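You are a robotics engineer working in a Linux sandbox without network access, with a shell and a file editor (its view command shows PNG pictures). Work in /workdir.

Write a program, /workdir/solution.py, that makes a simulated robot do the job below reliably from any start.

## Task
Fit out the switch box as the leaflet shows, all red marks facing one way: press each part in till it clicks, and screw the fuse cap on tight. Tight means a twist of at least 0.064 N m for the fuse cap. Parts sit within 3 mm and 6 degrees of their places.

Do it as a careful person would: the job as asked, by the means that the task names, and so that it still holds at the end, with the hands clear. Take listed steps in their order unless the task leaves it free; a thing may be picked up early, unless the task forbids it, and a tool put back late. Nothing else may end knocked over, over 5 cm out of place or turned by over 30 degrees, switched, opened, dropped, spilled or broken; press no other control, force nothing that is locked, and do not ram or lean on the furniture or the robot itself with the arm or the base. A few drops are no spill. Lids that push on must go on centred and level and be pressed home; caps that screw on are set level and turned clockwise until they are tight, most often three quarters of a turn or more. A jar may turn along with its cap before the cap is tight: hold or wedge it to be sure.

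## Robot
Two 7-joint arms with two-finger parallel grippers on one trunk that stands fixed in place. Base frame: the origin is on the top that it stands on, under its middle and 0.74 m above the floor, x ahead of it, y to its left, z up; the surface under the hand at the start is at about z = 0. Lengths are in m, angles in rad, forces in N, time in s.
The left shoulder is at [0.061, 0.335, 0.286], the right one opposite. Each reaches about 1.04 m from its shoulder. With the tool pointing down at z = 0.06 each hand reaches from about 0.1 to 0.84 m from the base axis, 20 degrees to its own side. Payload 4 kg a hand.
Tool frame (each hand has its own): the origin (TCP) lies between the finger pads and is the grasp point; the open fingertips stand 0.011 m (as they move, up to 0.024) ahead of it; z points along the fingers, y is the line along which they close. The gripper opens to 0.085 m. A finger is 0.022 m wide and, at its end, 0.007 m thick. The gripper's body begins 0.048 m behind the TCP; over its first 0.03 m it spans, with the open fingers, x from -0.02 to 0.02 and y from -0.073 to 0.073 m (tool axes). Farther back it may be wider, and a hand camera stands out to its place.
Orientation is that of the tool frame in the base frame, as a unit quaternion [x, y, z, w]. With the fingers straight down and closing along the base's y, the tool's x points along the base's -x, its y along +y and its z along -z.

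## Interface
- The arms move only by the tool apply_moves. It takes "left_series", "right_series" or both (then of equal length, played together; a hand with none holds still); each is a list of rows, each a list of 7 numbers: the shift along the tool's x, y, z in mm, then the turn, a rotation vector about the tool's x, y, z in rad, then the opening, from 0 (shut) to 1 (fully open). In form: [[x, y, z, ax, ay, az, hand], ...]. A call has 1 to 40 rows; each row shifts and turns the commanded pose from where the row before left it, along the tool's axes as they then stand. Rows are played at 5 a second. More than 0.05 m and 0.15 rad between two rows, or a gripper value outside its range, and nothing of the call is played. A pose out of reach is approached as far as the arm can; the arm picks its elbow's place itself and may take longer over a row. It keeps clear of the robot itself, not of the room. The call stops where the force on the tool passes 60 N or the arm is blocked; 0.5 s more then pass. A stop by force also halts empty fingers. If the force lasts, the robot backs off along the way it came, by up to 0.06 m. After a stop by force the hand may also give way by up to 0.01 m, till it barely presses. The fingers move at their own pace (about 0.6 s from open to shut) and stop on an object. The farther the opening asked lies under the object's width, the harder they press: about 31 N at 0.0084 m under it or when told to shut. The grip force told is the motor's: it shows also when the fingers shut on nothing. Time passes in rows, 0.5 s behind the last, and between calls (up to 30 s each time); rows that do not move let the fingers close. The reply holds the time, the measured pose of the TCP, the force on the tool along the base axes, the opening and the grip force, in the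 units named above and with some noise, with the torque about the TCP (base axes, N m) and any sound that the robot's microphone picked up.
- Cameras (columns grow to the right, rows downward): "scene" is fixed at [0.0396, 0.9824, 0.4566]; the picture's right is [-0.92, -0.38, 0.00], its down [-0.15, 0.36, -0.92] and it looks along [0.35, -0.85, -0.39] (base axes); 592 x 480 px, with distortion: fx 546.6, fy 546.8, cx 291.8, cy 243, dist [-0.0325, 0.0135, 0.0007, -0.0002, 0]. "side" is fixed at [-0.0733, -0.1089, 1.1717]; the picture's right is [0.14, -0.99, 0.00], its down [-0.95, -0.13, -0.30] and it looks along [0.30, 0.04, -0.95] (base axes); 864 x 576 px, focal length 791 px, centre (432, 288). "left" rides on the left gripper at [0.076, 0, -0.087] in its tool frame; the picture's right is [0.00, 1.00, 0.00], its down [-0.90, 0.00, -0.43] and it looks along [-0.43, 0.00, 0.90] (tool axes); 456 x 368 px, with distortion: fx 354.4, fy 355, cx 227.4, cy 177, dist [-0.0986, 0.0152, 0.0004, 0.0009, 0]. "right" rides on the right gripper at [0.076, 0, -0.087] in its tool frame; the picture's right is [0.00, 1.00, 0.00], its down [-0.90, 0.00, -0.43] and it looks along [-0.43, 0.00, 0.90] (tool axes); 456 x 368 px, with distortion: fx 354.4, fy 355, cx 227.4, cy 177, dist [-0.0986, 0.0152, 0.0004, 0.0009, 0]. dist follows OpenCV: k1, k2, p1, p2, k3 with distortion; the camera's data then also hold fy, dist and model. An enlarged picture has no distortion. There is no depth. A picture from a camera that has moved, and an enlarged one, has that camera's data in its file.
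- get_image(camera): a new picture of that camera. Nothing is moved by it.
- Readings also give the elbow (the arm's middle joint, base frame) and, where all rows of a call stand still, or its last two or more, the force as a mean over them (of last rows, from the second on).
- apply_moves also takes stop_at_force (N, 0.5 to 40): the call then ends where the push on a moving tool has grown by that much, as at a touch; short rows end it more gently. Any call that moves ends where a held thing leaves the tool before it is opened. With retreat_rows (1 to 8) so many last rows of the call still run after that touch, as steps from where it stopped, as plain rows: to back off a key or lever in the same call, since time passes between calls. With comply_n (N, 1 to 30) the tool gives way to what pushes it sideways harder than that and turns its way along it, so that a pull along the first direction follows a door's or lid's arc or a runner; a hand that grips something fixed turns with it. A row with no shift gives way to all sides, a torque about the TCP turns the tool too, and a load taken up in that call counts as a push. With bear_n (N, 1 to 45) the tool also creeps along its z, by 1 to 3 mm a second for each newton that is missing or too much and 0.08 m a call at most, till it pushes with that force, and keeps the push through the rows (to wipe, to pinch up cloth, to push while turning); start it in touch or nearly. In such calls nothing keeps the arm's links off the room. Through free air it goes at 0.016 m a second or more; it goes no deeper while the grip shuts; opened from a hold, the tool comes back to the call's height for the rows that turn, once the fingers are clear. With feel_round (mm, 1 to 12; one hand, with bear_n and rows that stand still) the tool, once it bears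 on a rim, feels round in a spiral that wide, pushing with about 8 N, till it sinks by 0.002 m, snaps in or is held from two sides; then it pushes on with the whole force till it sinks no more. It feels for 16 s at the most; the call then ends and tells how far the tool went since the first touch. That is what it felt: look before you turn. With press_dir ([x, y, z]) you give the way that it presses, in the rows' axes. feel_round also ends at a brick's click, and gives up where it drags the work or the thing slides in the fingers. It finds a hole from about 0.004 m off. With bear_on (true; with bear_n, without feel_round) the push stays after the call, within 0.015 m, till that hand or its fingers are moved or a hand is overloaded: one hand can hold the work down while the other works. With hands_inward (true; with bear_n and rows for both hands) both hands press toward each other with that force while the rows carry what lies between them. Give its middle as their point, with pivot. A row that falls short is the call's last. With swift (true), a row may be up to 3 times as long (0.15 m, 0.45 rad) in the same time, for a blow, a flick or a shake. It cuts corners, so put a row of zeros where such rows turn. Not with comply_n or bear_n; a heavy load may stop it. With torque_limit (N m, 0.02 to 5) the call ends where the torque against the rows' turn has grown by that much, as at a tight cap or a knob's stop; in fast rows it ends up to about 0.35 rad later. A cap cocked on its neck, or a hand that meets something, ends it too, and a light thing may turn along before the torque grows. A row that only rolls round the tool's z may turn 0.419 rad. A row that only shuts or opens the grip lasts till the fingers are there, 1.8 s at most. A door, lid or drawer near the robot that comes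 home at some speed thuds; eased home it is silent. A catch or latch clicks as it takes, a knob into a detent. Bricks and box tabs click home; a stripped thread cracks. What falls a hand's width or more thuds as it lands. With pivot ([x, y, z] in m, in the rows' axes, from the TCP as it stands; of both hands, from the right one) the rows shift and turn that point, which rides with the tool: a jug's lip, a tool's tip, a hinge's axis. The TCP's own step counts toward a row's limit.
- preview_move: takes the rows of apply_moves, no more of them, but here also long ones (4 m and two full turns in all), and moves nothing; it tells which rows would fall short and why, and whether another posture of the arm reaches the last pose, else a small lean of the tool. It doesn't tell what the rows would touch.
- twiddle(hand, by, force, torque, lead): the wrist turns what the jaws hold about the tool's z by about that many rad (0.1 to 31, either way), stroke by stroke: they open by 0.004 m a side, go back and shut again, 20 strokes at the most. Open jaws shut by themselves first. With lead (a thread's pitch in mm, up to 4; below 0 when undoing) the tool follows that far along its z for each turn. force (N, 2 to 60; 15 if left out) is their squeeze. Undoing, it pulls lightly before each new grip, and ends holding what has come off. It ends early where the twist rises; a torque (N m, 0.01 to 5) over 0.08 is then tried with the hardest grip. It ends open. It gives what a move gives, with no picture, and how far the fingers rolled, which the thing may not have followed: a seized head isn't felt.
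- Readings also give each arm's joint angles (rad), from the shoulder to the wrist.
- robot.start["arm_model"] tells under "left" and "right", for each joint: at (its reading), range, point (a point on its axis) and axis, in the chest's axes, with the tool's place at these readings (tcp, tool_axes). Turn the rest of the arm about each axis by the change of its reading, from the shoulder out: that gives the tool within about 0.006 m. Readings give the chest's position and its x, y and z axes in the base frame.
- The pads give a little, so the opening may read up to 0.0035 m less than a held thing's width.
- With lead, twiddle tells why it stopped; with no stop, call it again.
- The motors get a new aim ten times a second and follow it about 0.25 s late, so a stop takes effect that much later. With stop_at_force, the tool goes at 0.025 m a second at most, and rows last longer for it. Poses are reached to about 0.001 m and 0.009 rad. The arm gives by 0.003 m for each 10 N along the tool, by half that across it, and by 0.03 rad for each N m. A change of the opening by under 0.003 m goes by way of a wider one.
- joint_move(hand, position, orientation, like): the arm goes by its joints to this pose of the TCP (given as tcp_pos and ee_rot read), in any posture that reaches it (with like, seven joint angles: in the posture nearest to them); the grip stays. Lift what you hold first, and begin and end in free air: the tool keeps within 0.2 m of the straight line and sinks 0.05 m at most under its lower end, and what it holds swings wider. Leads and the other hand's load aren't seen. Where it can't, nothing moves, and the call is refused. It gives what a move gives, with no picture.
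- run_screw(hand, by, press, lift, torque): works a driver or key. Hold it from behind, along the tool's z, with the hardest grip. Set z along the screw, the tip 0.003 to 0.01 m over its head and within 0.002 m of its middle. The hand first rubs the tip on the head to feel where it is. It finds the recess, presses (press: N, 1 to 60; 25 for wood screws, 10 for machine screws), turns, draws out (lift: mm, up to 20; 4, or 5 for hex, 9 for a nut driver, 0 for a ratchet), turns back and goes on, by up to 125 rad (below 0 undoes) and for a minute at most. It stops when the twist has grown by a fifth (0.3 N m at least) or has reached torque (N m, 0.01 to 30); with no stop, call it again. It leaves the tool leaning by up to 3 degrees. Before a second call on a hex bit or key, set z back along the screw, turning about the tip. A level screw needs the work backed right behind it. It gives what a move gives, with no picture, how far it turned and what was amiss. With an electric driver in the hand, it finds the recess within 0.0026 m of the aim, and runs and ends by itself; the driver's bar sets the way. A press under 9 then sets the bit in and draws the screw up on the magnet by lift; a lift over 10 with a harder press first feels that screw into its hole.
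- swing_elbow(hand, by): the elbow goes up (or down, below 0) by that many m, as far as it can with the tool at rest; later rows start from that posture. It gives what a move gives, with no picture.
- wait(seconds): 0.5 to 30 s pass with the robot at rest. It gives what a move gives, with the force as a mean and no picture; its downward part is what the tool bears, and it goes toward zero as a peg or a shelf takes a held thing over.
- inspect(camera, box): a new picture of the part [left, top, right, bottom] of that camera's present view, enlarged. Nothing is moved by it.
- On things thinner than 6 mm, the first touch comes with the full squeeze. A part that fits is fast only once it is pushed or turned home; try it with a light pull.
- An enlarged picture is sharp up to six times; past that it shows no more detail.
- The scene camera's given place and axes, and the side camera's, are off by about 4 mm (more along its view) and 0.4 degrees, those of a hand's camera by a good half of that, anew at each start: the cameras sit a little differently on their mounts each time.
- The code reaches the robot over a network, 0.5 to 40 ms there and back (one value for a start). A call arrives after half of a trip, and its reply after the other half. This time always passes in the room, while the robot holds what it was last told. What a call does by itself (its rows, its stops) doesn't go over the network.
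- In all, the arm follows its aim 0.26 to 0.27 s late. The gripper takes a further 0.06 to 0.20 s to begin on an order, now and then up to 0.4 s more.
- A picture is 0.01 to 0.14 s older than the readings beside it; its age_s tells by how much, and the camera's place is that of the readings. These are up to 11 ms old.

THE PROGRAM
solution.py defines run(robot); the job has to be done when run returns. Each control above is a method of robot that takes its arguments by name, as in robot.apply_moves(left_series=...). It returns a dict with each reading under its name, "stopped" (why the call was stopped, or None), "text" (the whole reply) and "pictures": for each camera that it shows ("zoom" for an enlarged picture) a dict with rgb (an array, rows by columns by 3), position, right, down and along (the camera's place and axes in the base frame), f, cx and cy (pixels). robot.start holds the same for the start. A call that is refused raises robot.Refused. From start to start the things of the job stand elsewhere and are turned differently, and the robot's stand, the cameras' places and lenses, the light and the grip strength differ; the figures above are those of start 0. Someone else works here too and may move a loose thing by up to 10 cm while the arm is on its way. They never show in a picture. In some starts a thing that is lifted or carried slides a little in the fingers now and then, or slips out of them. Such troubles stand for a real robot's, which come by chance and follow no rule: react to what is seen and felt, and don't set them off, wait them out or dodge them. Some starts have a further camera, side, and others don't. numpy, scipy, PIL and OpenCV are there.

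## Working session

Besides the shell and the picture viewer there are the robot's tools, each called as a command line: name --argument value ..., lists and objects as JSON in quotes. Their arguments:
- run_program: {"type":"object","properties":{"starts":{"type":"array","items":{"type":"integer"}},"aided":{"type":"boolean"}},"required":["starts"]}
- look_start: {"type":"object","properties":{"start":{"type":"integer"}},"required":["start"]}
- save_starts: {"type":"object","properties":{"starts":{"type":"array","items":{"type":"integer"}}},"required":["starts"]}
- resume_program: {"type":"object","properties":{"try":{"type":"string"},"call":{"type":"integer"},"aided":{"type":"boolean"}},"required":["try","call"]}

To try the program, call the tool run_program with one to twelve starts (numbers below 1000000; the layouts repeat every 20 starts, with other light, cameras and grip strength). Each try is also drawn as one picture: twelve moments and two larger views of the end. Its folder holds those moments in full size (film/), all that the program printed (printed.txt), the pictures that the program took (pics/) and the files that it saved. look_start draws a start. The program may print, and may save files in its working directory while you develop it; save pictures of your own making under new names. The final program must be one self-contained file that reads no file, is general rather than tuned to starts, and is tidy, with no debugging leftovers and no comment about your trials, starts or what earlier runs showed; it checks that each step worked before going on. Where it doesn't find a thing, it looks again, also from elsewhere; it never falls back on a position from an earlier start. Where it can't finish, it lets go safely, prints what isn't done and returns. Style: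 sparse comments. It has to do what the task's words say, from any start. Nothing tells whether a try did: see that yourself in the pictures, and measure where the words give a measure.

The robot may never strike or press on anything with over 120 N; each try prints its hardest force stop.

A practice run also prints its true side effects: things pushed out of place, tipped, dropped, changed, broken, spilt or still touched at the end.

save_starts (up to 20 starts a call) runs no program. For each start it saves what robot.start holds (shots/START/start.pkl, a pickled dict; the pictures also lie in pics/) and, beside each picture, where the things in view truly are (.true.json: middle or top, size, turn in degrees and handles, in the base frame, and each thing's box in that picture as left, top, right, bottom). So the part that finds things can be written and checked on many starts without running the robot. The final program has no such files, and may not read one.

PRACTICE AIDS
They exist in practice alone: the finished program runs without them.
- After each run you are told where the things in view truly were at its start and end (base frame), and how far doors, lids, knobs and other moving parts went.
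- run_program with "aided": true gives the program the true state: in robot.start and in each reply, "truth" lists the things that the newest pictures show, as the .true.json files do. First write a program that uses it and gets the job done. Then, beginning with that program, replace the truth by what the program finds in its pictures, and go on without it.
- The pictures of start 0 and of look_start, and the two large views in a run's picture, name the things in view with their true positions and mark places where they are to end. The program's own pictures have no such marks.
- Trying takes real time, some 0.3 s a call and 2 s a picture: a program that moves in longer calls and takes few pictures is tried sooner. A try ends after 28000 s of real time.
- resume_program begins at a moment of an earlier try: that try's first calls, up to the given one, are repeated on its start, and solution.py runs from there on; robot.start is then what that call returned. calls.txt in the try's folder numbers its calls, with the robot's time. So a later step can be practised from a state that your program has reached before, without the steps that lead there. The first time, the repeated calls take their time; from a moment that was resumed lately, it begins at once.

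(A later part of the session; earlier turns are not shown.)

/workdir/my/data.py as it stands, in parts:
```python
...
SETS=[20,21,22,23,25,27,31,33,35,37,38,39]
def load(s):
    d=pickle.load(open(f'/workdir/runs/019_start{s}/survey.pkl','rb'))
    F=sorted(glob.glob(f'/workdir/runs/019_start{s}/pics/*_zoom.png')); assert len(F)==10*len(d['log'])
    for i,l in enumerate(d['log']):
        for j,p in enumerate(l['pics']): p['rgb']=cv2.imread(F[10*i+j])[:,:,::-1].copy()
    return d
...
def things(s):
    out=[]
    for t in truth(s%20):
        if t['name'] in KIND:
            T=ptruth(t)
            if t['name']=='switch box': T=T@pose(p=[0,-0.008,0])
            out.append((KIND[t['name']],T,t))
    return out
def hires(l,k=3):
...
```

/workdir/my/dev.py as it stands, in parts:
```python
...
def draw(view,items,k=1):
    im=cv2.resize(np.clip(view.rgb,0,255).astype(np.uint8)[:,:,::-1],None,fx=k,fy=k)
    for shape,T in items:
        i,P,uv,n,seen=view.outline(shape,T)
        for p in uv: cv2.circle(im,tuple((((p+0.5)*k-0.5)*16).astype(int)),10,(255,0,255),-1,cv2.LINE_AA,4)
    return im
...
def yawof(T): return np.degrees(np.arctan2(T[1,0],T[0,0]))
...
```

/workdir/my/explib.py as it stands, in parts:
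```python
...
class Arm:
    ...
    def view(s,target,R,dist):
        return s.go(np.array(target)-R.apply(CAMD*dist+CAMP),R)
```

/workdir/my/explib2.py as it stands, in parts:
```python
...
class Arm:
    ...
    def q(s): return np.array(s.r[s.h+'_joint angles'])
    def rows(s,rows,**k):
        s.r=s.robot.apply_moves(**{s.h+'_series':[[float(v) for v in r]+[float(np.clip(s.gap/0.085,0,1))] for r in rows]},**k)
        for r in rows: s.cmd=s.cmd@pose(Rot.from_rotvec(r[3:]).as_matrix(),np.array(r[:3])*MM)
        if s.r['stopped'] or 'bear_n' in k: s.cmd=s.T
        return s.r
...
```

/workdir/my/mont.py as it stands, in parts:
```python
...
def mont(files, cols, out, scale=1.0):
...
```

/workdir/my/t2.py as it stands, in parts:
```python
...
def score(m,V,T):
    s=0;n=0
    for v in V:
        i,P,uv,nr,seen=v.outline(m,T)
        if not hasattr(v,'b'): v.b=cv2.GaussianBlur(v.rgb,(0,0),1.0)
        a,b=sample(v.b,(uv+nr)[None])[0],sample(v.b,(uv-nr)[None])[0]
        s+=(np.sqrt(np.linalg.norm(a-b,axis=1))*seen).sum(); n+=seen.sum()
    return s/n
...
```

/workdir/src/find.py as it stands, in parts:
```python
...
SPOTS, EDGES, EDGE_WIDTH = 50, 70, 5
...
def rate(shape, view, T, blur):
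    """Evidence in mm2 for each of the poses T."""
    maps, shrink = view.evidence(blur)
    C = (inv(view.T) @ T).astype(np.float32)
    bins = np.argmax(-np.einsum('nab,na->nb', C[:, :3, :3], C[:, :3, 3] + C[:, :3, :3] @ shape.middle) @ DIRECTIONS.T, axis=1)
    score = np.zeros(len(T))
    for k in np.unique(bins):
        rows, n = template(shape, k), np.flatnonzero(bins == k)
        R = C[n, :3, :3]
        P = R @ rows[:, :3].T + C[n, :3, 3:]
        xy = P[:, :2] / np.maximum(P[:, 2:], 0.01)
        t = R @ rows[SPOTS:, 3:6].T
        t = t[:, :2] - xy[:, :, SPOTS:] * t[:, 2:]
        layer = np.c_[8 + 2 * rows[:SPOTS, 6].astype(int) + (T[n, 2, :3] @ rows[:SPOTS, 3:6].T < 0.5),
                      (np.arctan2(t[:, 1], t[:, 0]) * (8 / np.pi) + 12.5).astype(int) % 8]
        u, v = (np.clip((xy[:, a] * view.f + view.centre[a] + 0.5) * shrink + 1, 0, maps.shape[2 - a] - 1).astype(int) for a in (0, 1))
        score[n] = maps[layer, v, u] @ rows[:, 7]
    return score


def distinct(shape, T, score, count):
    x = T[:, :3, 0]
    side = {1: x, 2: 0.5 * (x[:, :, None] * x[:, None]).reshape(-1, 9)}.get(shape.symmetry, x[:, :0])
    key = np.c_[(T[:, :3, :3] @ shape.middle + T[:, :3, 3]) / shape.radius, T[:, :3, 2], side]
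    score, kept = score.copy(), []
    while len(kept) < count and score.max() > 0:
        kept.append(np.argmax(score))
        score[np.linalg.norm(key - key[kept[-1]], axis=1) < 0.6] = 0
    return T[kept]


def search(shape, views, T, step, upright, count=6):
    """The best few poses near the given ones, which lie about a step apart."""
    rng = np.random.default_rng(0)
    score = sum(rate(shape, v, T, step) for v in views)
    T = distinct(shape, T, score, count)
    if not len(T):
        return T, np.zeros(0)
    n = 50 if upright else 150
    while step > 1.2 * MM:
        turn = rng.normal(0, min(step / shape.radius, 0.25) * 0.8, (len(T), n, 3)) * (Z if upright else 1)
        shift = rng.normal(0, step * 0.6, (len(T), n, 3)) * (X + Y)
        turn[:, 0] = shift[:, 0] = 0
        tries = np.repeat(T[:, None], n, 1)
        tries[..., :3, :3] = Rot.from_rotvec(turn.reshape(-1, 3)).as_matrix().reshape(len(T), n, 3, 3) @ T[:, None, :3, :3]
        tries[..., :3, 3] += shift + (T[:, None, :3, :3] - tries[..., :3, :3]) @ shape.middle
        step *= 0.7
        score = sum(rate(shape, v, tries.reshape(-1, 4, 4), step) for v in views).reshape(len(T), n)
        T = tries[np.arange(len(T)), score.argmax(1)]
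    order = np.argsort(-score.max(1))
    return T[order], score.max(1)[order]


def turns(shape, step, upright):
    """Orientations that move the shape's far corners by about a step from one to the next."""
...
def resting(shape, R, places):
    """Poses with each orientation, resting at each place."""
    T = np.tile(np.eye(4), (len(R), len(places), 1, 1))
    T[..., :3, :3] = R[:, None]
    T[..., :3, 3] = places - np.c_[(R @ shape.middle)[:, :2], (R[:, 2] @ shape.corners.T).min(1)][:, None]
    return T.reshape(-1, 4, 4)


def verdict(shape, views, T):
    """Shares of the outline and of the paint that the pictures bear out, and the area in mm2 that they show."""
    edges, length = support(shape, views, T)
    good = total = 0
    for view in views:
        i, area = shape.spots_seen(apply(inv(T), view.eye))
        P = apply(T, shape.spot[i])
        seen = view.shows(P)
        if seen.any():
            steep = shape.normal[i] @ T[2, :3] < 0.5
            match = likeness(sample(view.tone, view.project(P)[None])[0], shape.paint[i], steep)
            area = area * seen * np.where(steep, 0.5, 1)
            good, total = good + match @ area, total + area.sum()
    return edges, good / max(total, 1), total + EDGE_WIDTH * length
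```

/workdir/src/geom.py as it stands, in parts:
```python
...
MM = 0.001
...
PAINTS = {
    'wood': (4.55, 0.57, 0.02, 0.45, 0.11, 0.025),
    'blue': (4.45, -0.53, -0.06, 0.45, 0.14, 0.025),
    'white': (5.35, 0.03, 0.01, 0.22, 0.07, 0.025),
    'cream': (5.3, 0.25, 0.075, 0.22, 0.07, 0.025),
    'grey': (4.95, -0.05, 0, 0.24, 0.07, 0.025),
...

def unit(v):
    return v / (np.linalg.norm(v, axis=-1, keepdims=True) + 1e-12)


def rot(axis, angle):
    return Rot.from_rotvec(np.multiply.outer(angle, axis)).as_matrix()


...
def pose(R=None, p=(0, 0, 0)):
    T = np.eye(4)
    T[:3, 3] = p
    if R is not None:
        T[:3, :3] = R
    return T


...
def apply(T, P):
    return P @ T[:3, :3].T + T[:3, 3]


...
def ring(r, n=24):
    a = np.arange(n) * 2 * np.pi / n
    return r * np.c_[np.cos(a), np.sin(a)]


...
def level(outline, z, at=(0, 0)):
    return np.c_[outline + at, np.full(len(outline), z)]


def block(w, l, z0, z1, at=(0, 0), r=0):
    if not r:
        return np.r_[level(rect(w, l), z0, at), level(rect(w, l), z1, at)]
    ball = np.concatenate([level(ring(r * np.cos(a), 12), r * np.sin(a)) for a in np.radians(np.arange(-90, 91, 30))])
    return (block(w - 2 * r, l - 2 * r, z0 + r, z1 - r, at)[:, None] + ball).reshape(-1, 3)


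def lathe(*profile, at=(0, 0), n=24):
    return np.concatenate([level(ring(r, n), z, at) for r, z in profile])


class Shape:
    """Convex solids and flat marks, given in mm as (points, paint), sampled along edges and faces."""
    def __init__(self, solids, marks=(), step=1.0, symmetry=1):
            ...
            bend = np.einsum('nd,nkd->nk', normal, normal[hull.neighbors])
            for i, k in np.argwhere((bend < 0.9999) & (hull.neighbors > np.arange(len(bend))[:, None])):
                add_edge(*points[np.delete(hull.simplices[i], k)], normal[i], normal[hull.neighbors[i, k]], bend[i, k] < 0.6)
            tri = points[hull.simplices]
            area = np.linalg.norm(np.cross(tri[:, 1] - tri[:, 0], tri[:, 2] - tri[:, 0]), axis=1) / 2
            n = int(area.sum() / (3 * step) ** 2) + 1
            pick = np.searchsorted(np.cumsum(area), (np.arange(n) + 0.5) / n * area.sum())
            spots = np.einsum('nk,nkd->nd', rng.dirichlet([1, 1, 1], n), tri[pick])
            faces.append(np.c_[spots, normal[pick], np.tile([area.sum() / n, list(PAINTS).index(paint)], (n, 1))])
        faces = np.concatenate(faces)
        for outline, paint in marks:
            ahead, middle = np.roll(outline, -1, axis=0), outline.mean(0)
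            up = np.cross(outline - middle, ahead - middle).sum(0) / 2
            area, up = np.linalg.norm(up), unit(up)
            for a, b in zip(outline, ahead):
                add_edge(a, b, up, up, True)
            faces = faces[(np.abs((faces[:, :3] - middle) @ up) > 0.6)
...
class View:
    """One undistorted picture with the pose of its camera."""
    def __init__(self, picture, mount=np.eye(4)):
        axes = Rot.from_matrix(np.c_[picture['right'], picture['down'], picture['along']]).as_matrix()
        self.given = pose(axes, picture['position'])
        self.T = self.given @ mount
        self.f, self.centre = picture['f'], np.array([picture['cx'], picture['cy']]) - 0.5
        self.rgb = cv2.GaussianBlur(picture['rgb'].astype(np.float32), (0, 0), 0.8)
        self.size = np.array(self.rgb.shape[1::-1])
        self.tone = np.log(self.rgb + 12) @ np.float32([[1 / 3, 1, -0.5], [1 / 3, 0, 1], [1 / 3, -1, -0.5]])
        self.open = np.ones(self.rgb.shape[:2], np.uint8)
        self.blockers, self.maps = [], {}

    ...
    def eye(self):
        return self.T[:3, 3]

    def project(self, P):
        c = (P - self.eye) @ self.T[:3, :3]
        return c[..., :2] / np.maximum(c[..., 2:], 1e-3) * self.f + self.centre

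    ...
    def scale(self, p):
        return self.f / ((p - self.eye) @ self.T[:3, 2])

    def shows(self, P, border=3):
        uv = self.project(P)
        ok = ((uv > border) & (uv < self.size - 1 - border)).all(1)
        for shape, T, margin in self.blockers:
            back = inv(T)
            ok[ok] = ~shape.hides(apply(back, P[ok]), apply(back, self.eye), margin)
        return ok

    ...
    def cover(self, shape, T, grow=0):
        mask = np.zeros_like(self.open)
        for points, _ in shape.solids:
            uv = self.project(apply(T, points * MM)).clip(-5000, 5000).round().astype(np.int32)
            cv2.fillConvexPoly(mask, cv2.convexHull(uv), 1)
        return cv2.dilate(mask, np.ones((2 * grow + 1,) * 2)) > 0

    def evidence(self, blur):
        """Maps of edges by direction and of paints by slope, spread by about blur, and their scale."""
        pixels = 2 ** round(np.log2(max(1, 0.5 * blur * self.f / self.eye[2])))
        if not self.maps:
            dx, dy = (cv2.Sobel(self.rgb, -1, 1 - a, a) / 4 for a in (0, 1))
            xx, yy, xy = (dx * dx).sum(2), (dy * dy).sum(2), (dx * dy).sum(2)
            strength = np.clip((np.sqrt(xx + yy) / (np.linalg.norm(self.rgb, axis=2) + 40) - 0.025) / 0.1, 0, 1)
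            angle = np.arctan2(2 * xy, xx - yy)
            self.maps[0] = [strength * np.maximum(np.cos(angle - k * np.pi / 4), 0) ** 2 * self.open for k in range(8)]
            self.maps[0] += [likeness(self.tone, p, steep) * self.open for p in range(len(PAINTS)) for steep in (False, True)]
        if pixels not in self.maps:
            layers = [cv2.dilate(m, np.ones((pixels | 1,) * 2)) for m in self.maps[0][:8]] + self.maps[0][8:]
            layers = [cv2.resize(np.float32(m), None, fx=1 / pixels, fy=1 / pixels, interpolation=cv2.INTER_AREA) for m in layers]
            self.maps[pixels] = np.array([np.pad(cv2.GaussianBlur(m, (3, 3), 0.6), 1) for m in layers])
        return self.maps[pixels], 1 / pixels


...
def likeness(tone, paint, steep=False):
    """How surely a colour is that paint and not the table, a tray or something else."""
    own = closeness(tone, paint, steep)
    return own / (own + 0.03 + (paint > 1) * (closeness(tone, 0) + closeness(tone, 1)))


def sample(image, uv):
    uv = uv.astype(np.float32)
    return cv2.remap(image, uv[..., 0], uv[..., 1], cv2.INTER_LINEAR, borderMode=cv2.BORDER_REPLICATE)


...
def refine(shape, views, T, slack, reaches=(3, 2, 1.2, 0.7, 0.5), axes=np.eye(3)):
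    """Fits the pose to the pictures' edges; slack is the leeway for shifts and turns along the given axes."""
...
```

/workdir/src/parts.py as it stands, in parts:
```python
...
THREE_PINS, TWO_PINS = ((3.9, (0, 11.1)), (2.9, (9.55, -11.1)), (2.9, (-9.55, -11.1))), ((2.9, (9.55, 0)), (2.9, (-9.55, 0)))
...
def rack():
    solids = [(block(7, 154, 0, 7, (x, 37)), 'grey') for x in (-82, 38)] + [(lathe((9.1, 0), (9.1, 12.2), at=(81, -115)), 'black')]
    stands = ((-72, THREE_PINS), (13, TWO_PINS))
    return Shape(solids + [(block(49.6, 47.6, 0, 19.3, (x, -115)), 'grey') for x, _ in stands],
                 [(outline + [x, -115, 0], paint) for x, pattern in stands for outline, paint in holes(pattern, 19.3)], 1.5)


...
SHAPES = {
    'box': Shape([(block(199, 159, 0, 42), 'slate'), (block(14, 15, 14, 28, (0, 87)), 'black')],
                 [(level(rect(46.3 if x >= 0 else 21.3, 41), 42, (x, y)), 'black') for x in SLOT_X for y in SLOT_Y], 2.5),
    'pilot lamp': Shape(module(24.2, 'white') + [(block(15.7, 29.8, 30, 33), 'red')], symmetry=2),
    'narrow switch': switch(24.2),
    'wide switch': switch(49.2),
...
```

View /workdir/my/m1.png

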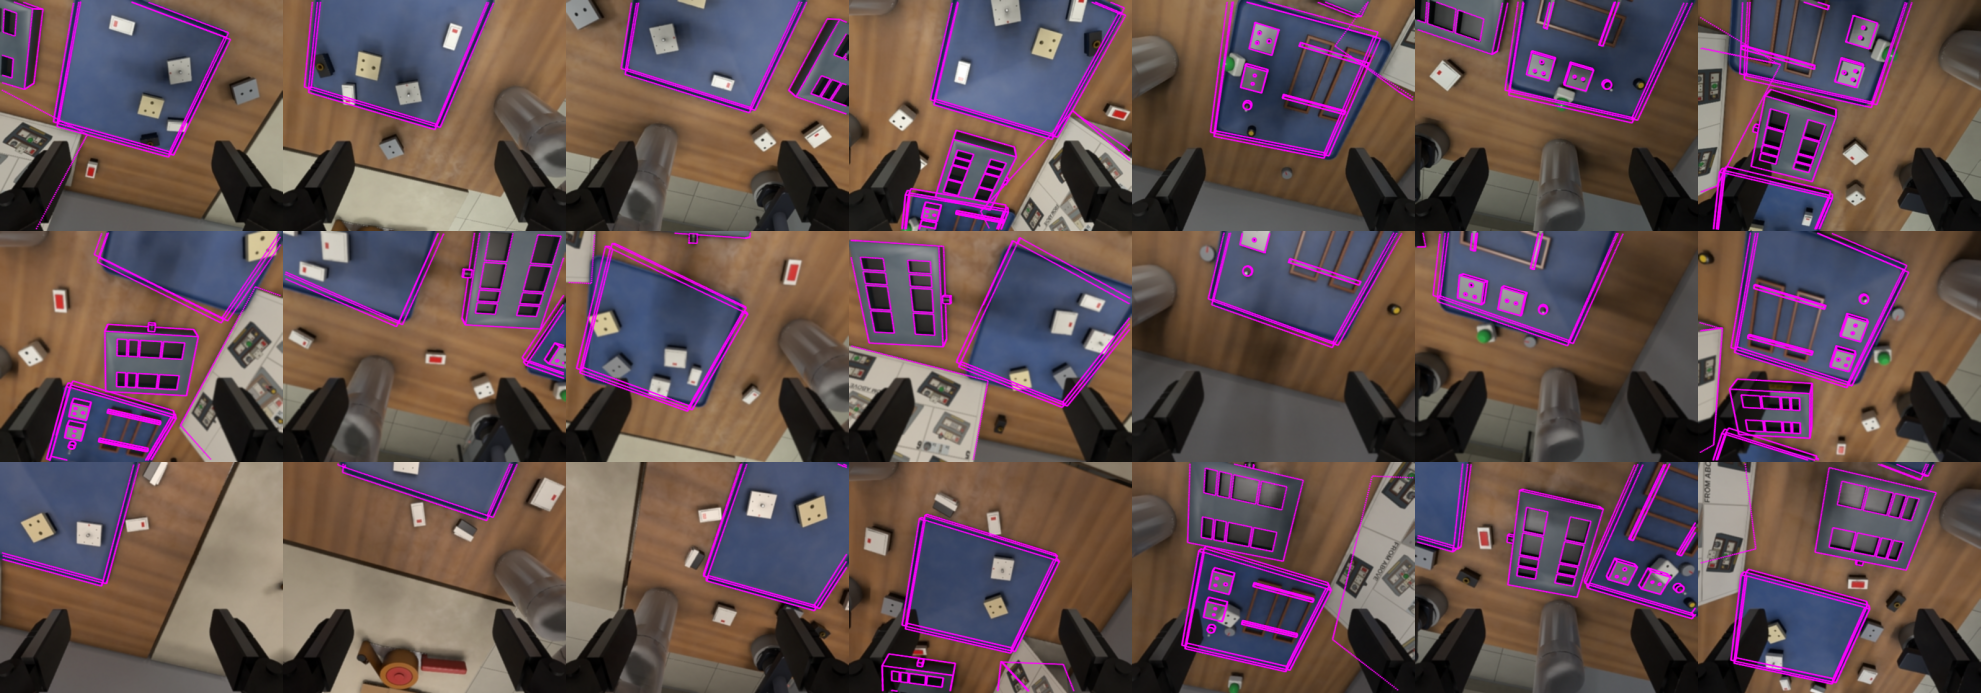

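```bash
cd /workdir && python3 - <<'EOF'
s=open('/workdir/src/geom.py').read()
s=s.replace('''        self.tone = np.log(self.rgb + 12) @ np.float32([[1 / 3, 1, -0.5], [1 / 3, 0, 1], [1 / 3, -1, -0.5]])
''','''        self.colour = (self.rgb.astype(np.int32) >> 2) @ np.int32([4096, 64, 1])
''')
a=s.index('    def evidence('); b=s.index('def sample(')
s=s[:a]+'''    def pick(self, image, P):
        u, v = np.moveaxis(np.clip(self.project(P) + 1.5, 0, self.size + 1).astype(int), -1, 0)
        return np.pad(image, 1)[v, u]

    def evidence(self, blur):
        """Maps for and against edges by direction and paints by slope, spread by about blur, and their scale."""
        if not self.maps:
            dx, dy = (cv2.Sobel(self.rgb, -1, 1 - a, a) / 4 for a in (0, 1))
            xx, yy, xy = (dx * dx).sum(2), (dy * dy).sum(2), (dx * dy).sum(2)
            strength = np.clip((np.sqrt(xx + yy) / (np.linalg.norm(self.rgb, axis=2) + 40) - 0.025) / 0.1, 0, 1)
            turn = np.arctan2(2 * xy, xx - yy)[..., None] - np.arange(8, dtype=np.float32) * np.pi / 4
            m = np.dstack([strength[..., None] * np.maximum(np.cos(turn), 0) ** 2, LIKENESS[self.colour]])
            m = (m - 0.35) * self.open[..., None]
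            for _ in range(4):
                self.maps.append(np.pad(cv2.GaussianBlur(m, (3, 3), 0.6), ((1, 1), (1, 1), (0, 0))))
                m[..., :8] = cv2.dilate(m[..., :8].copy(), np.ones((3, 3)))
                m = cv2.resize(m, None, fx=0.5, fy=0.5)
        k = int(np.clip(round(np.log2(0.5 * blur * self.f / self.eye[2])), 0, 3))
        return self.maps[k], 0.5 ** k


'''+s[b:]
s=s.replace("self.blockers, self.maps = [], {}","self.blockers, self.maps = [], []")
s=s.replace('''

def unit(v):''','''
PAINT = {name: 2 * i for i, name in enumerate(PAINTS)}


def colour_table():
    """For each colour, how surely it is each paint, on a flat and on a steep face, and not the table or a tray."""
    rgb = np.indices((64,) * 3, np.float32).reshape(3, -1).T * 4 + 2
    tone = np.log(rgb + 12) @ np.float32([[1 / 3, 1, -0.5], [1 / 3, 0, 1], [1 / 3, -1, -0.5]])
    near = np.stack([np.exp(-0.5 * np.square((tone - model[:3] * (1 - steep * np.float32([0.14, 0.3, 0.3])))
                                             / np.hypot(model[3:], steep * np.float32([0.25, 0.3, 0.04]))).sum(1))
                     for model in np.float32(list(PAINTS.values())) for steep in (0, 1)], 1)
    ground = near[:, [PAINT['wood']]] + near[:, [PAINT['blue']]]
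    return near / (near + 0.03 + ground * (np.arange(near.shape[1]) > 3))


LIKENESS = colour_table()


def unit(v):''',1)
s=s.replace("list(PAINTS).index(paint)","PAINT[paint]")
open('/workdir/src/geom.py','w').write(s)
s=open('/workdir/src/find.py').read()
s=s.replace("8 + 2 * rows[:SPOTS, 6]","8 + rows[:SPOTS, 6]").replace("maps.shape[2 - a]","maps.shape[1 - a]").replace("maps[layer, v, u]","maps[v, u, layer]")
s=s.replace("""    while len(kept) < count and score.max() > 0:""","""    while len(kept) < count and score.max() > -np.inf:""").replace("< 0.6] = 0","< 0.6] = -np.inf")
s=s.replace("""    if not len(T):
        return T, np.zeros(0)
""","")
s=s.replace("""        seen = view.shows(P)
        if seen.any():
            steep = shape.normal[i] @ T[2, :3] < 0.5
            match = likeness(sample(view.tone, view.project(P)[None])[0], shape.paint[i], steep)
            area = area * seen * np.where(steep, 0.5, 1)
            good, total = good + match @ area, total + area.sum()
""","""        steep = shape.normal[i] @ T[2, :3] < 0.5
        area = area * view.shows(P) * np.where(steep, 0.5, 1)
        good, total = good + LIKENESS[view.pick(view.colour, P), shape.paint[i] + steep] @ area, total + area.sum()
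""")
s+='''

CELL = 0.004
GROUND = np.dstack(np.meshgrid(np.arange(-0.2, 1, CELL), np.arange(-1.1, 1.1, CELL), 0, indexing='ij')).reshape(300, -1, 3)
FLAT = (0.01, 0.01, 1e-4, 1e-4, 1e-4, 0.1)


def chart(views, paint, z=0):
    """For each view and ground cell: 1 where that paint shows at height z, -1 where another does, else 0."""
    return np.array([v.pick(np.where(LIKENESS[v.colour, PAINT[paint]] > 0.5, 1, -1) * v.open, GROUND + z * Z) for v in views])


def patches(mask, least):
    mask = cv2.morphologyEx(np.uint8(mask), cv2.MORPH_OPEN, np.ones((3, 3)))
    _, label, stats, _ = cv2.connectedComponentsWithStats(mask)
    return [GROUND[label == k] for k in 1 + np.argsort(-stats[1:, 4]) if stats[k, 4] * CELL ** 2 > least]


def find_table(views):
    top = (chart(views, 'wood') > 0).any(0) | (chart(views, 'blue') > 0).any(0)
    cells = patches(top, 0)[0][:, :2]
    return np.percentile(cells, [0.1, 99.9], axis=0), top


def find_leaflet(views, table, top):
    inside = ((GROUND[..., :2] > table[0]) & (GROUND[..., :2] < table[1])).all(2)
    vote = np.where(top, -2, (chart(views, 'white') > 0).any(0) * inside).astype(np.float32)
    behind, ahead = (cv2.boxFilter(vote, -1, (round(0.42 / CELL), 10), anchor=(52, k)) for k in (0, 9))
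    T = pose(rot(Z, -np.pi / 2), GROUND.reshape(-1, 3)[np.argmax(behind - 0.2 * np.maximum(ahead, -1))])
    return refine(SHAPES['leaflet'], views, T, (0.01, 0.02, 1e-4, 1e-4, 1e-4, 0.03), (12, 8, 5, 3))


def find_trays(views):
    for cells in patches(chart(views, 'blue', 0.014).sum(0) > 0, 0.04):
        centre, size, angle = cv2.minAreaRect(np.float32(cells[:, :2]))
        R = rot(Z, np.radians(angle + 90 * (size[0] > size[1])))
        yield refine(SHAPES['tray'], views, pose(R, [*centre, 0]), FLAT, (3, 2))
'''
open('/workdir/src/find.py','w').write(s)
s=open('/workdir/src/parts.py').read()
s=s.replace("(x, 37)), 'grey') for x in (-82, 38)]","(x, 57)), 'grey') for x in (-102, 18)]").replace("at=(81, -115)","at=(61, -95)").replace("((-72, THREE_PINS), (13, TWO_PINS))","((-92, THREE_PINS), (-7, TWO_PINS))").replace("-115","-95")
open('/workdir/src/parts.py','w').write(s)
EOF
cd my && cat > t10.py <<'EOF'
import time; t0=time.time()
from data import *
from find import *
print(time.time()-t0)
M=pickle.load(open('/workdir/my/mounts.pkl','rb'))
ims=[]; OUT={}
for s in SETS:
    d=load(s); V=[View(l['pics'][0],M[s][l['hand']] if 0 else np.eye(4)) for l in d['log']]
    for v in V: v.open[225:,:118]=0; v.open[225:,338:]=0
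    t0=time.time()
    table,top=find_table(V); found=[('leaflet',find_leaflet(V,table,top))]
    for v,l in zip(V,d['log']): v.T=v.given@M[s][l['hand']]
    trays=list(find_trays(V)); found+=[('tray',T) for T in trays]
    sh=SHAPES['rack']; T,sc=search(sh,V,np.array([T@pose(rot(Z,k*np.pi/2),0.004*Z) for T in trays for k in range(4)]),0.006,True,2)
    found.append(('rack',refine(sh,V,T[0],FLAT)))
    sh=SHAPES['box']; T,sc=search(sh,V,resting(sh,turns(sh,0.02,True),GROUND[::5,::5].reshape(-1,3)[::1]),0.02,True)
    found.append(('box',refine(sh,V,T[0],FLAT)))
    print(s,table.T.ravel().round(2),*[f"| {k} {T[0,3]*1000:.0f},{T[1,3]*1000:.0f},{yawof(T):.0f} e{verdict(SHAPES[k],V,T)[0]:.2f}" for k,T in found],round(time.time()-t0,1)); OUT[s]=table,found
    if s in(20,27,38): ims+=[draw(v,[(SHAPES[k],T) for k,T in found]) for v in V]
pickle.dump(OUT,open('big.pkl','wb'))
mont(ims,7,'m1.png',0.62)
EOF
time python3 t10.py
```

```text
0.8812060356140137
20 [-0.06  0.74 -0.65  0.62] | leaflet 534,-19,-89 e0.42 | tray 364,284,90 e0.34 | tray 367,-312,91 e0.33 | rack 365,-314,-89 e0.55 | box 353,-30,88 e0.65 4.3
21 [-0.06  0.75 -0.54  0.73] | leaflet 546,84,-91 e0.27 | tray 362,375,94 e0.38 | tray 371,-218,90 e0.38 | rack 371,-221,-90 e0.72 | box 403,76,-88 e0.82 4.4
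22 [-0.1   0.69 -0.64  0.62] | leaflet 487,-3,-90 e0.43 | tray 323,288,90 e0.35 | tray 322,-318,90 e0.27 | rack 322,-323,-90 e0.72 | box 303,23,-177 e0.85 4.3
23 [-0.05  0.74 -0.6   0.67] | leaflet 537,33,-89 e0.42 | tray 359,321,90 e0.28 | tray 372,-269,89 e0.36 | rack 371,-273,-90 e0.76 | box 398,41,-91 e0.84 4.1
25 [-0.05  0.74 -0.6   0.67] | leaflet 535,35,-90 e0.44 | tray 341,385,90 e0.42 | tray 357,-262,94 e0.34 | rack 356,-265,-86 e0.79 | box 408,58,-86 e0.82 3.8
27 [-0.06  0.75 -0.5   0.78] | leaflet 542,138,-90 e0.35 | tray 370,440,90 e0.39 | tray 334,-174,90 e0.40 | rack 336,-176,-89 e0.81 | box 370,120,14 e0.84 3.6
31 [-0.05  0.74 -0.7   0.58] | leaflet 539,-60,-88 e0.33 | tray 370,239,90 e0.36 | tray 353,-397,94 e0.38 | rack 352,-401,-87 e0.79 | box 395,-77,-92 e0.77 3.2
33 [-0.05  0.74 -0.59  0.67] | leaflet 537,35,-90 e0.30 | tray 373,341,90 e0.36 | tray 371,-271,90 e0.33 | rack 372,-272,-90 e0.72 | box 329,30,25 e0.86 3.2
35 [-0.05  0.74 -0.64  0.62] | leaflet 536,-14,-89 e0.31 | tray 371,290,90 e0.36 | tray 353,-332,90 e0.45 | rack 352,-334,-90 e0.68 | box 348,-64,4 e0.83 3.3
37 [-0.05  0.73 -0.59  0.67] | leaflet 531,36,-90 e0.49 | tray 336,355,95 e0.34 | tray 351,-318,93 e0.38 | rack 350,-320,-88 e0.77 | box 402,22,-86 e0.81 3.8
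38 [-0.1   0.7  -0.84  0.43] | leaflet 491,-218,-89 e0.44 | tray 320,91,90 e0.49 | tray 323,-519,90 e0.51 | rack 321,-521,-90 e0.82 | box 238,-258,5 e0.84 3.2
39 [-0.05  0.74 -0.59  0.67] | leaflet 544,37,-90 e0.46 | tray 356,334,91 e0.38 | tray 373,-268,90 e0.32 | rack 372,-272,-90 e0.76 | box 400,26,-95 e0.83 3.1
real	0m49.817s
user	1m12.056s
sys	0m3.154s
```

View /workdir/my/m1.png

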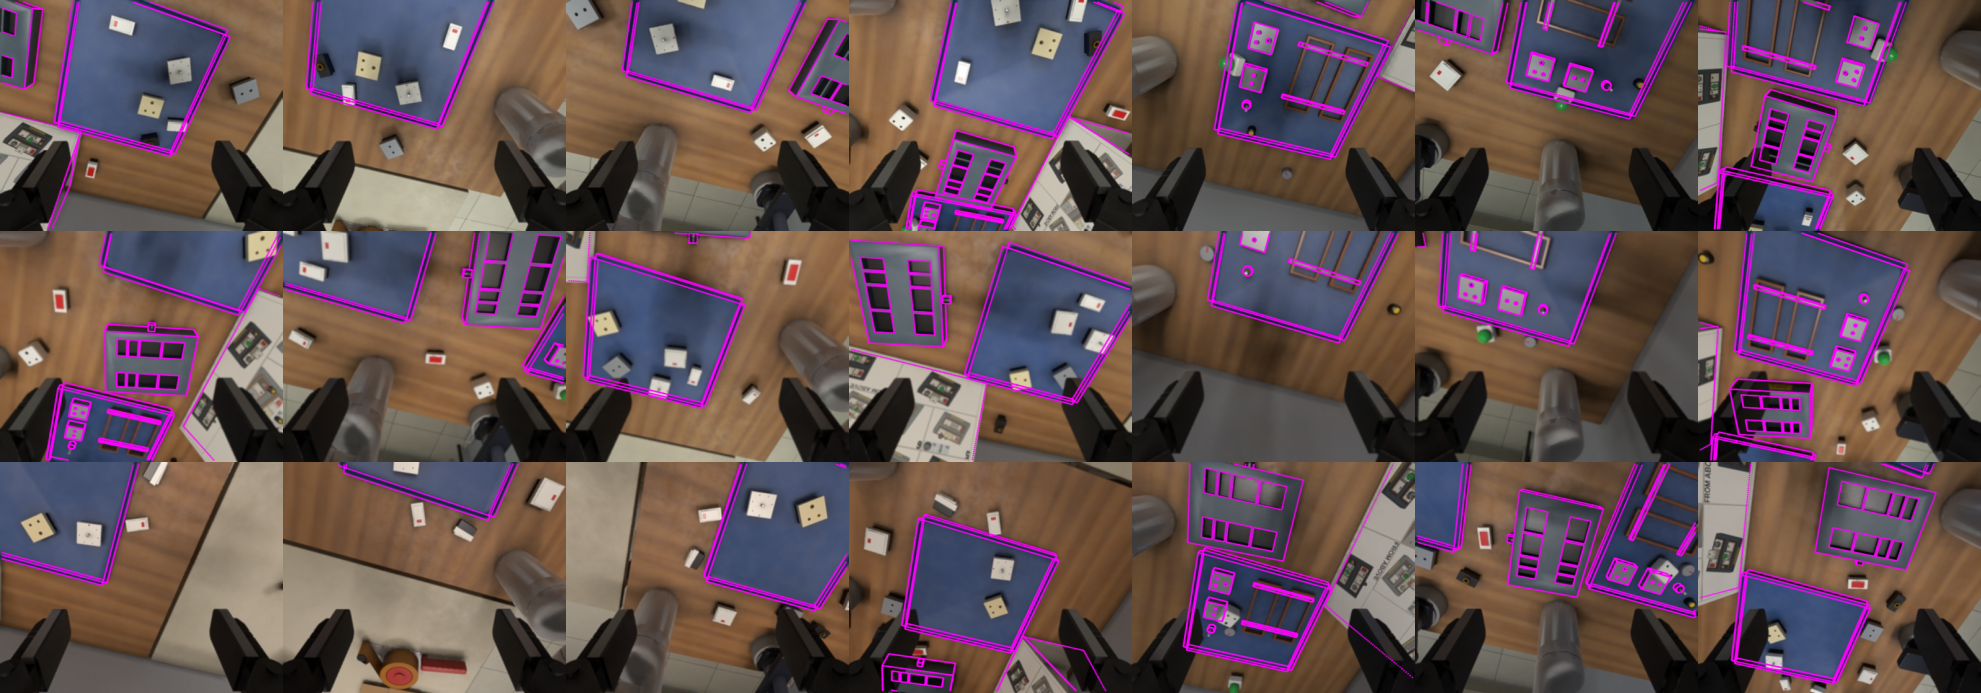

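```bash
cd /workdir && cat > src/hand.py <<'EOF'
from find import *

DOWN = np.diag([-1.0, 1, -1])
WIDEST = 0.085
TRUNK = Shape([(lathe((51, 0), (51, 46)), 'unknown'), (lathe((40, 46), (40, 92)), 'unknown'), (block(190, 60, 90, 112, (-23, 0)), 'unknown'),
               (np.r_[level(ring(19, 12), 110, (-8, 0)), level(ring(19, 12), 800, (-215, 0))], 'unknown')], step=3)


def tip(gap):
    """How far the fingertips stand ahead of the TCP."""
    return np.sqrt(0.05715 ** 2 - (gap / 2 - 0.0049) ** 2) - 0.0325


@functools.lru_cache(None)
def gripper_mm(gap):
    g, t = gap / 2, tip(gap * MM) / MM
    link = ((g + 2, t - 37.5), (g + 15, t - 32), (g + 32, t - 46), (61 + g / 4, -62), (61 + g / 4, -88), (10, -88), (10, -50))
    finger = [block(22, 6.5, t - 37.5, t, (0, g + 3.25)), block(14, 7, t - 37.5, t - 6.5, (0, g + 10)),
              np.array([(x, y, z) for x in (-18, 18) for y, z in link])]
    body = [block(42, 84, -105, -48), lathe((39, -140), (39, -100), n=12), lathe((48, -250), (48, -140), n=12),
            block(24, 34, -125, -83, (-45, 0)), block(66, 28, -122, -83, (66, 0)), block(44, 86, -170, -136, (56, 0))]
    return Shape([(s, 'black') for s in finger + [s * [1, -1, 1] for s in finger] + body], step=10)


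def gripper(gap):
    return gripper_mm(int(round(gap / MM)))
EOF
sed -i '1i import functools\n' src/geom.py
cat > src/see.py <<'EOF'
from hand import *

PARTS = {'pilot lamp': 1, 'narrow switch': 2, 'three-pin socket': 1, 'fan regulator': 1, 'fuse holder': 1, 'two-pin socket': 1,
         'wide switch': 1, 'frame': 2, 'fuse': 1, 'knob': 1, 'fuse cap': 1, 'adaptor': 1, 'night lamp': 1}
FREE = (0.004, 0.004, 0.004, 0.15, 0.15, 0.15)
LEVEL = (0.004, 0.004, 0.003, 1e-4, 1e-4, 0.1)


class Thing:
    def __init__(self, kind, T, fit=1.0):
        self.kind, self.shape, self.T, self.fit = kind, SHAPES[kind], T, fit

    @property
    def middle(self):
        return apply(self.T, self.shape.middle)


def blobs(view, things, table):
    """Pixels of each patch that is neither table nor tray nor a known thing."""
    match = LIKENESS[view.colour]
    odd = (match[..., PAINT['wood']] + match[..., PAINT['blue']] < 0.3) & (view.open > 0)
    for thing in things:
        if thing.kind != 'tray':
            claimed = view.cover(thing.shape, thing.T, 1 + int(0.003 * view.f / view.eye[2]))
            if thing.kind in ('box', 'rack'):
                claimed &= match[..., [PAINT[p] for p in PAINTS if p not in ('wood', 'blue') and PAINT[p] not in thing.shape.paint
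                                       and p not in ('steel', 'hole', 'grey', 'black')]].max(2) < 0.95
            odd &= ~claimed
    size = int(np.clip(0.003 * view.f / view.eye[2], 2, 9))
    _, label, stats, _ = cv2.connectedComponentsWithStats(cv2.morphologyEx(np.uint8(odd), cv2.MORPH_OPEN, np.ones((size, size))))
    for k in 1 + np.argsort(-stats[1:, 4]):
        uv = np.argwhere(label == k)[:, ::-1].astype(float)
        P = view.ground(uv, 0.02)
        inside = ((P[:, :2] > table[0] + 0.01) & (P[:, :2] < table[1] - 0.01)).all(1)
        if inside.sum() / view.scale(P.mean(0)) ** 2 > 60 * MM ** 2 and inside.mean() > 0.5:
            yield uv[inside]


def identify(view, uv, kinds, upright):
    """Fits each kind to a patch of the picture; gives worth, fit, kind and pose of the likeliest ones."""
    guesses = []
    for kind in kinds:
        shape, step = SHAPES[kind], 0.003 if kind == 'fuse' else 0.005
        places = view.ground(uv, 0.004 + shape.middle[2]) * [1, 1, 0]
        if kind == 'frame':
            places = (places[::len(uv) // 60 + 1, None] + level(ring(0.027, 16), 0.009)).reshape(-1, 3)
        places = np.unique((places / [step, step, 0.001]).round(), axis=0) * [step, step, 0.001] + 0.002 * Z
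        T, score = search(shape, [view], resting(shape, turns(shape, step, upright), places), step, upright, 4)
        guesses += [(s / shape.radius, kind, P) for s, P in zip(score, T)]
    found = []
    for _, kind, T in sorted(guesses, key=lambda g: -g[0])[:10]:
        T = refine(SHAPES[kind], [view], T, LEVEL if upright else FREE, (2, 1.2, 0.7, 0.5))
        edges, paint, area = verdict(SHAPES[kind], [view], T)
        found.append((((edges + paint) / 2 - 0.5) * area, (edges + paint) / 2, kind, T, edges, paint))
    return sorted(found, key=lambda f: -f[0])
EOF
cd my && cat > t11.py <<'EOF'
import time,sys
from data import *
from see import *
from kin import *
M=pickle.load(open('/workdir/my/mounts.pkl','rb')); BIG=pickle.load(open('big.pkl','rb'))
def crop(q,mount,P,pad):
    v=View(q,mount); uv=v.project(P); w=pad*v.scale(P.mean(0))
    a=np.clip(uv.min(0)-w,0,v.size).astype(int); b=np.clip(uv.max(0)+w,0,v.size).astype(int)
    return View(dict(q,rgb=q['rgb'][a[1]:b[1],a[0]:b[0]],cx=q['cx']-a[0],cy=q['cy']-a[1]),mount)
COL=Shape([(lathe((52,0),(60,350),n=12),'unknown')],step=10)
def prep(v,l,things):
    h=l['hand']; Tt=pose(Rot.from_quat(l['r'][h+'_ee_rot']).as_matrix(),l['r'][h+'_tcp_pos'])
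    g=gripper(0.085); g=Shape(g.solids[:6],step=10)
    rob=[(g,Tt,0.004),(TRUNK,np.eye(4),0.004)]+[(COL,pose(p=[0.061,y,0]),0.0) for y in(.335,-.335)]
    for sh,T,m in rob: v.open[v.cover(sh,T,int(v.f/100))]=0
    v.blockers=rob+[(t.shape,t.T,0) for t in things]
    return v
if __name__=='__main__':
  LOG=[]
  for s in map(int,sys.argv[1:]):
    d=load(s); table,found=BIG[s]; TH=[Thing(k,T) for k,T in found]; tr=things(s)
    for n,l in enumerate(d['log']):
        mount=M[s][l['hand']]; v=prep(View(l['pics'][0],mount),l,TH); q=hires(l)
        for uv in blobs(v,TH,table):
            P=v.ground(uv,0.02); z=prep(crop(q,mount,P,0.04),l,TH); t0=time.time()
            r=identify(z,z.project(P),PARTS,True); t1=time.time(); r2=identify(z,z.project(P),PARTS,False) if r[0][1]<0.75 else []
            LOG.append((s,n,len(uv),np.clip(z.rgb,0,255).astype(np.uint8),r,r2,t1-t0,time.time()-t1,[draw(z,[(SHAPES[x[0][2]],x[0][3])]) for x in(r,r2) if x]))
  pickle.dump(LOG,open(f'id_{sys.argv[1]}.pkl','wb'))
EOF
export OMP_NUM_THREADS=1 OPENBLAS_NUM_THREADS=1; time (python3 t11.py 20 & python3 t11.py 25; wait)
cat > t12.py <<'EOF'
from data import *
from see import *
ims=[]
for f in sys.argv[1:]:
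  for s,n,area,rgb,r,r2,t1,t2,dr in pickle.load(open(f'id_{f}.pkl','rb')):
    for x,im,t in zip((r,r2),dr,(t1,t2)):
        k=200/max(im.shape[:2]); im=cv2.resize(im,None,fx=k,fy=k,interpolation=cv2.INTER_AREA); c=np.zeros((200,200,3),np.uint8); c[:im.shape[0],:im.shape[1]]=im
        b=x[0]; o=[y for y in x if y[2]!=b[2]]
        for j,tx in enumerate([f"{'U' if x is r else 'F'} {b[2]} {t:.1f}s",f"e{b[4]:.2f} c{b[5]:.2f} w{b[0]:.0f}",f"{o[0][2][:8]} {o[0][1]:.2f} w{o[0][0]:.0f}" if o else '']): cv2.putText(c,tx,(2,[12,26,195][j]),0,0.45,(0,255,255),1,cv2.LINE_AA)
        ims.append(c)
print(len(ims)); mont(ims[:100],10,'m1.png',1); 
if ims[100:]: mont(ims[100:200],10,'m2.png',1)
EOF
python3 t12.py 20 25
```

```text
426
real	2m1.136s
user	3m36.877s
sys	0m4.529s
```

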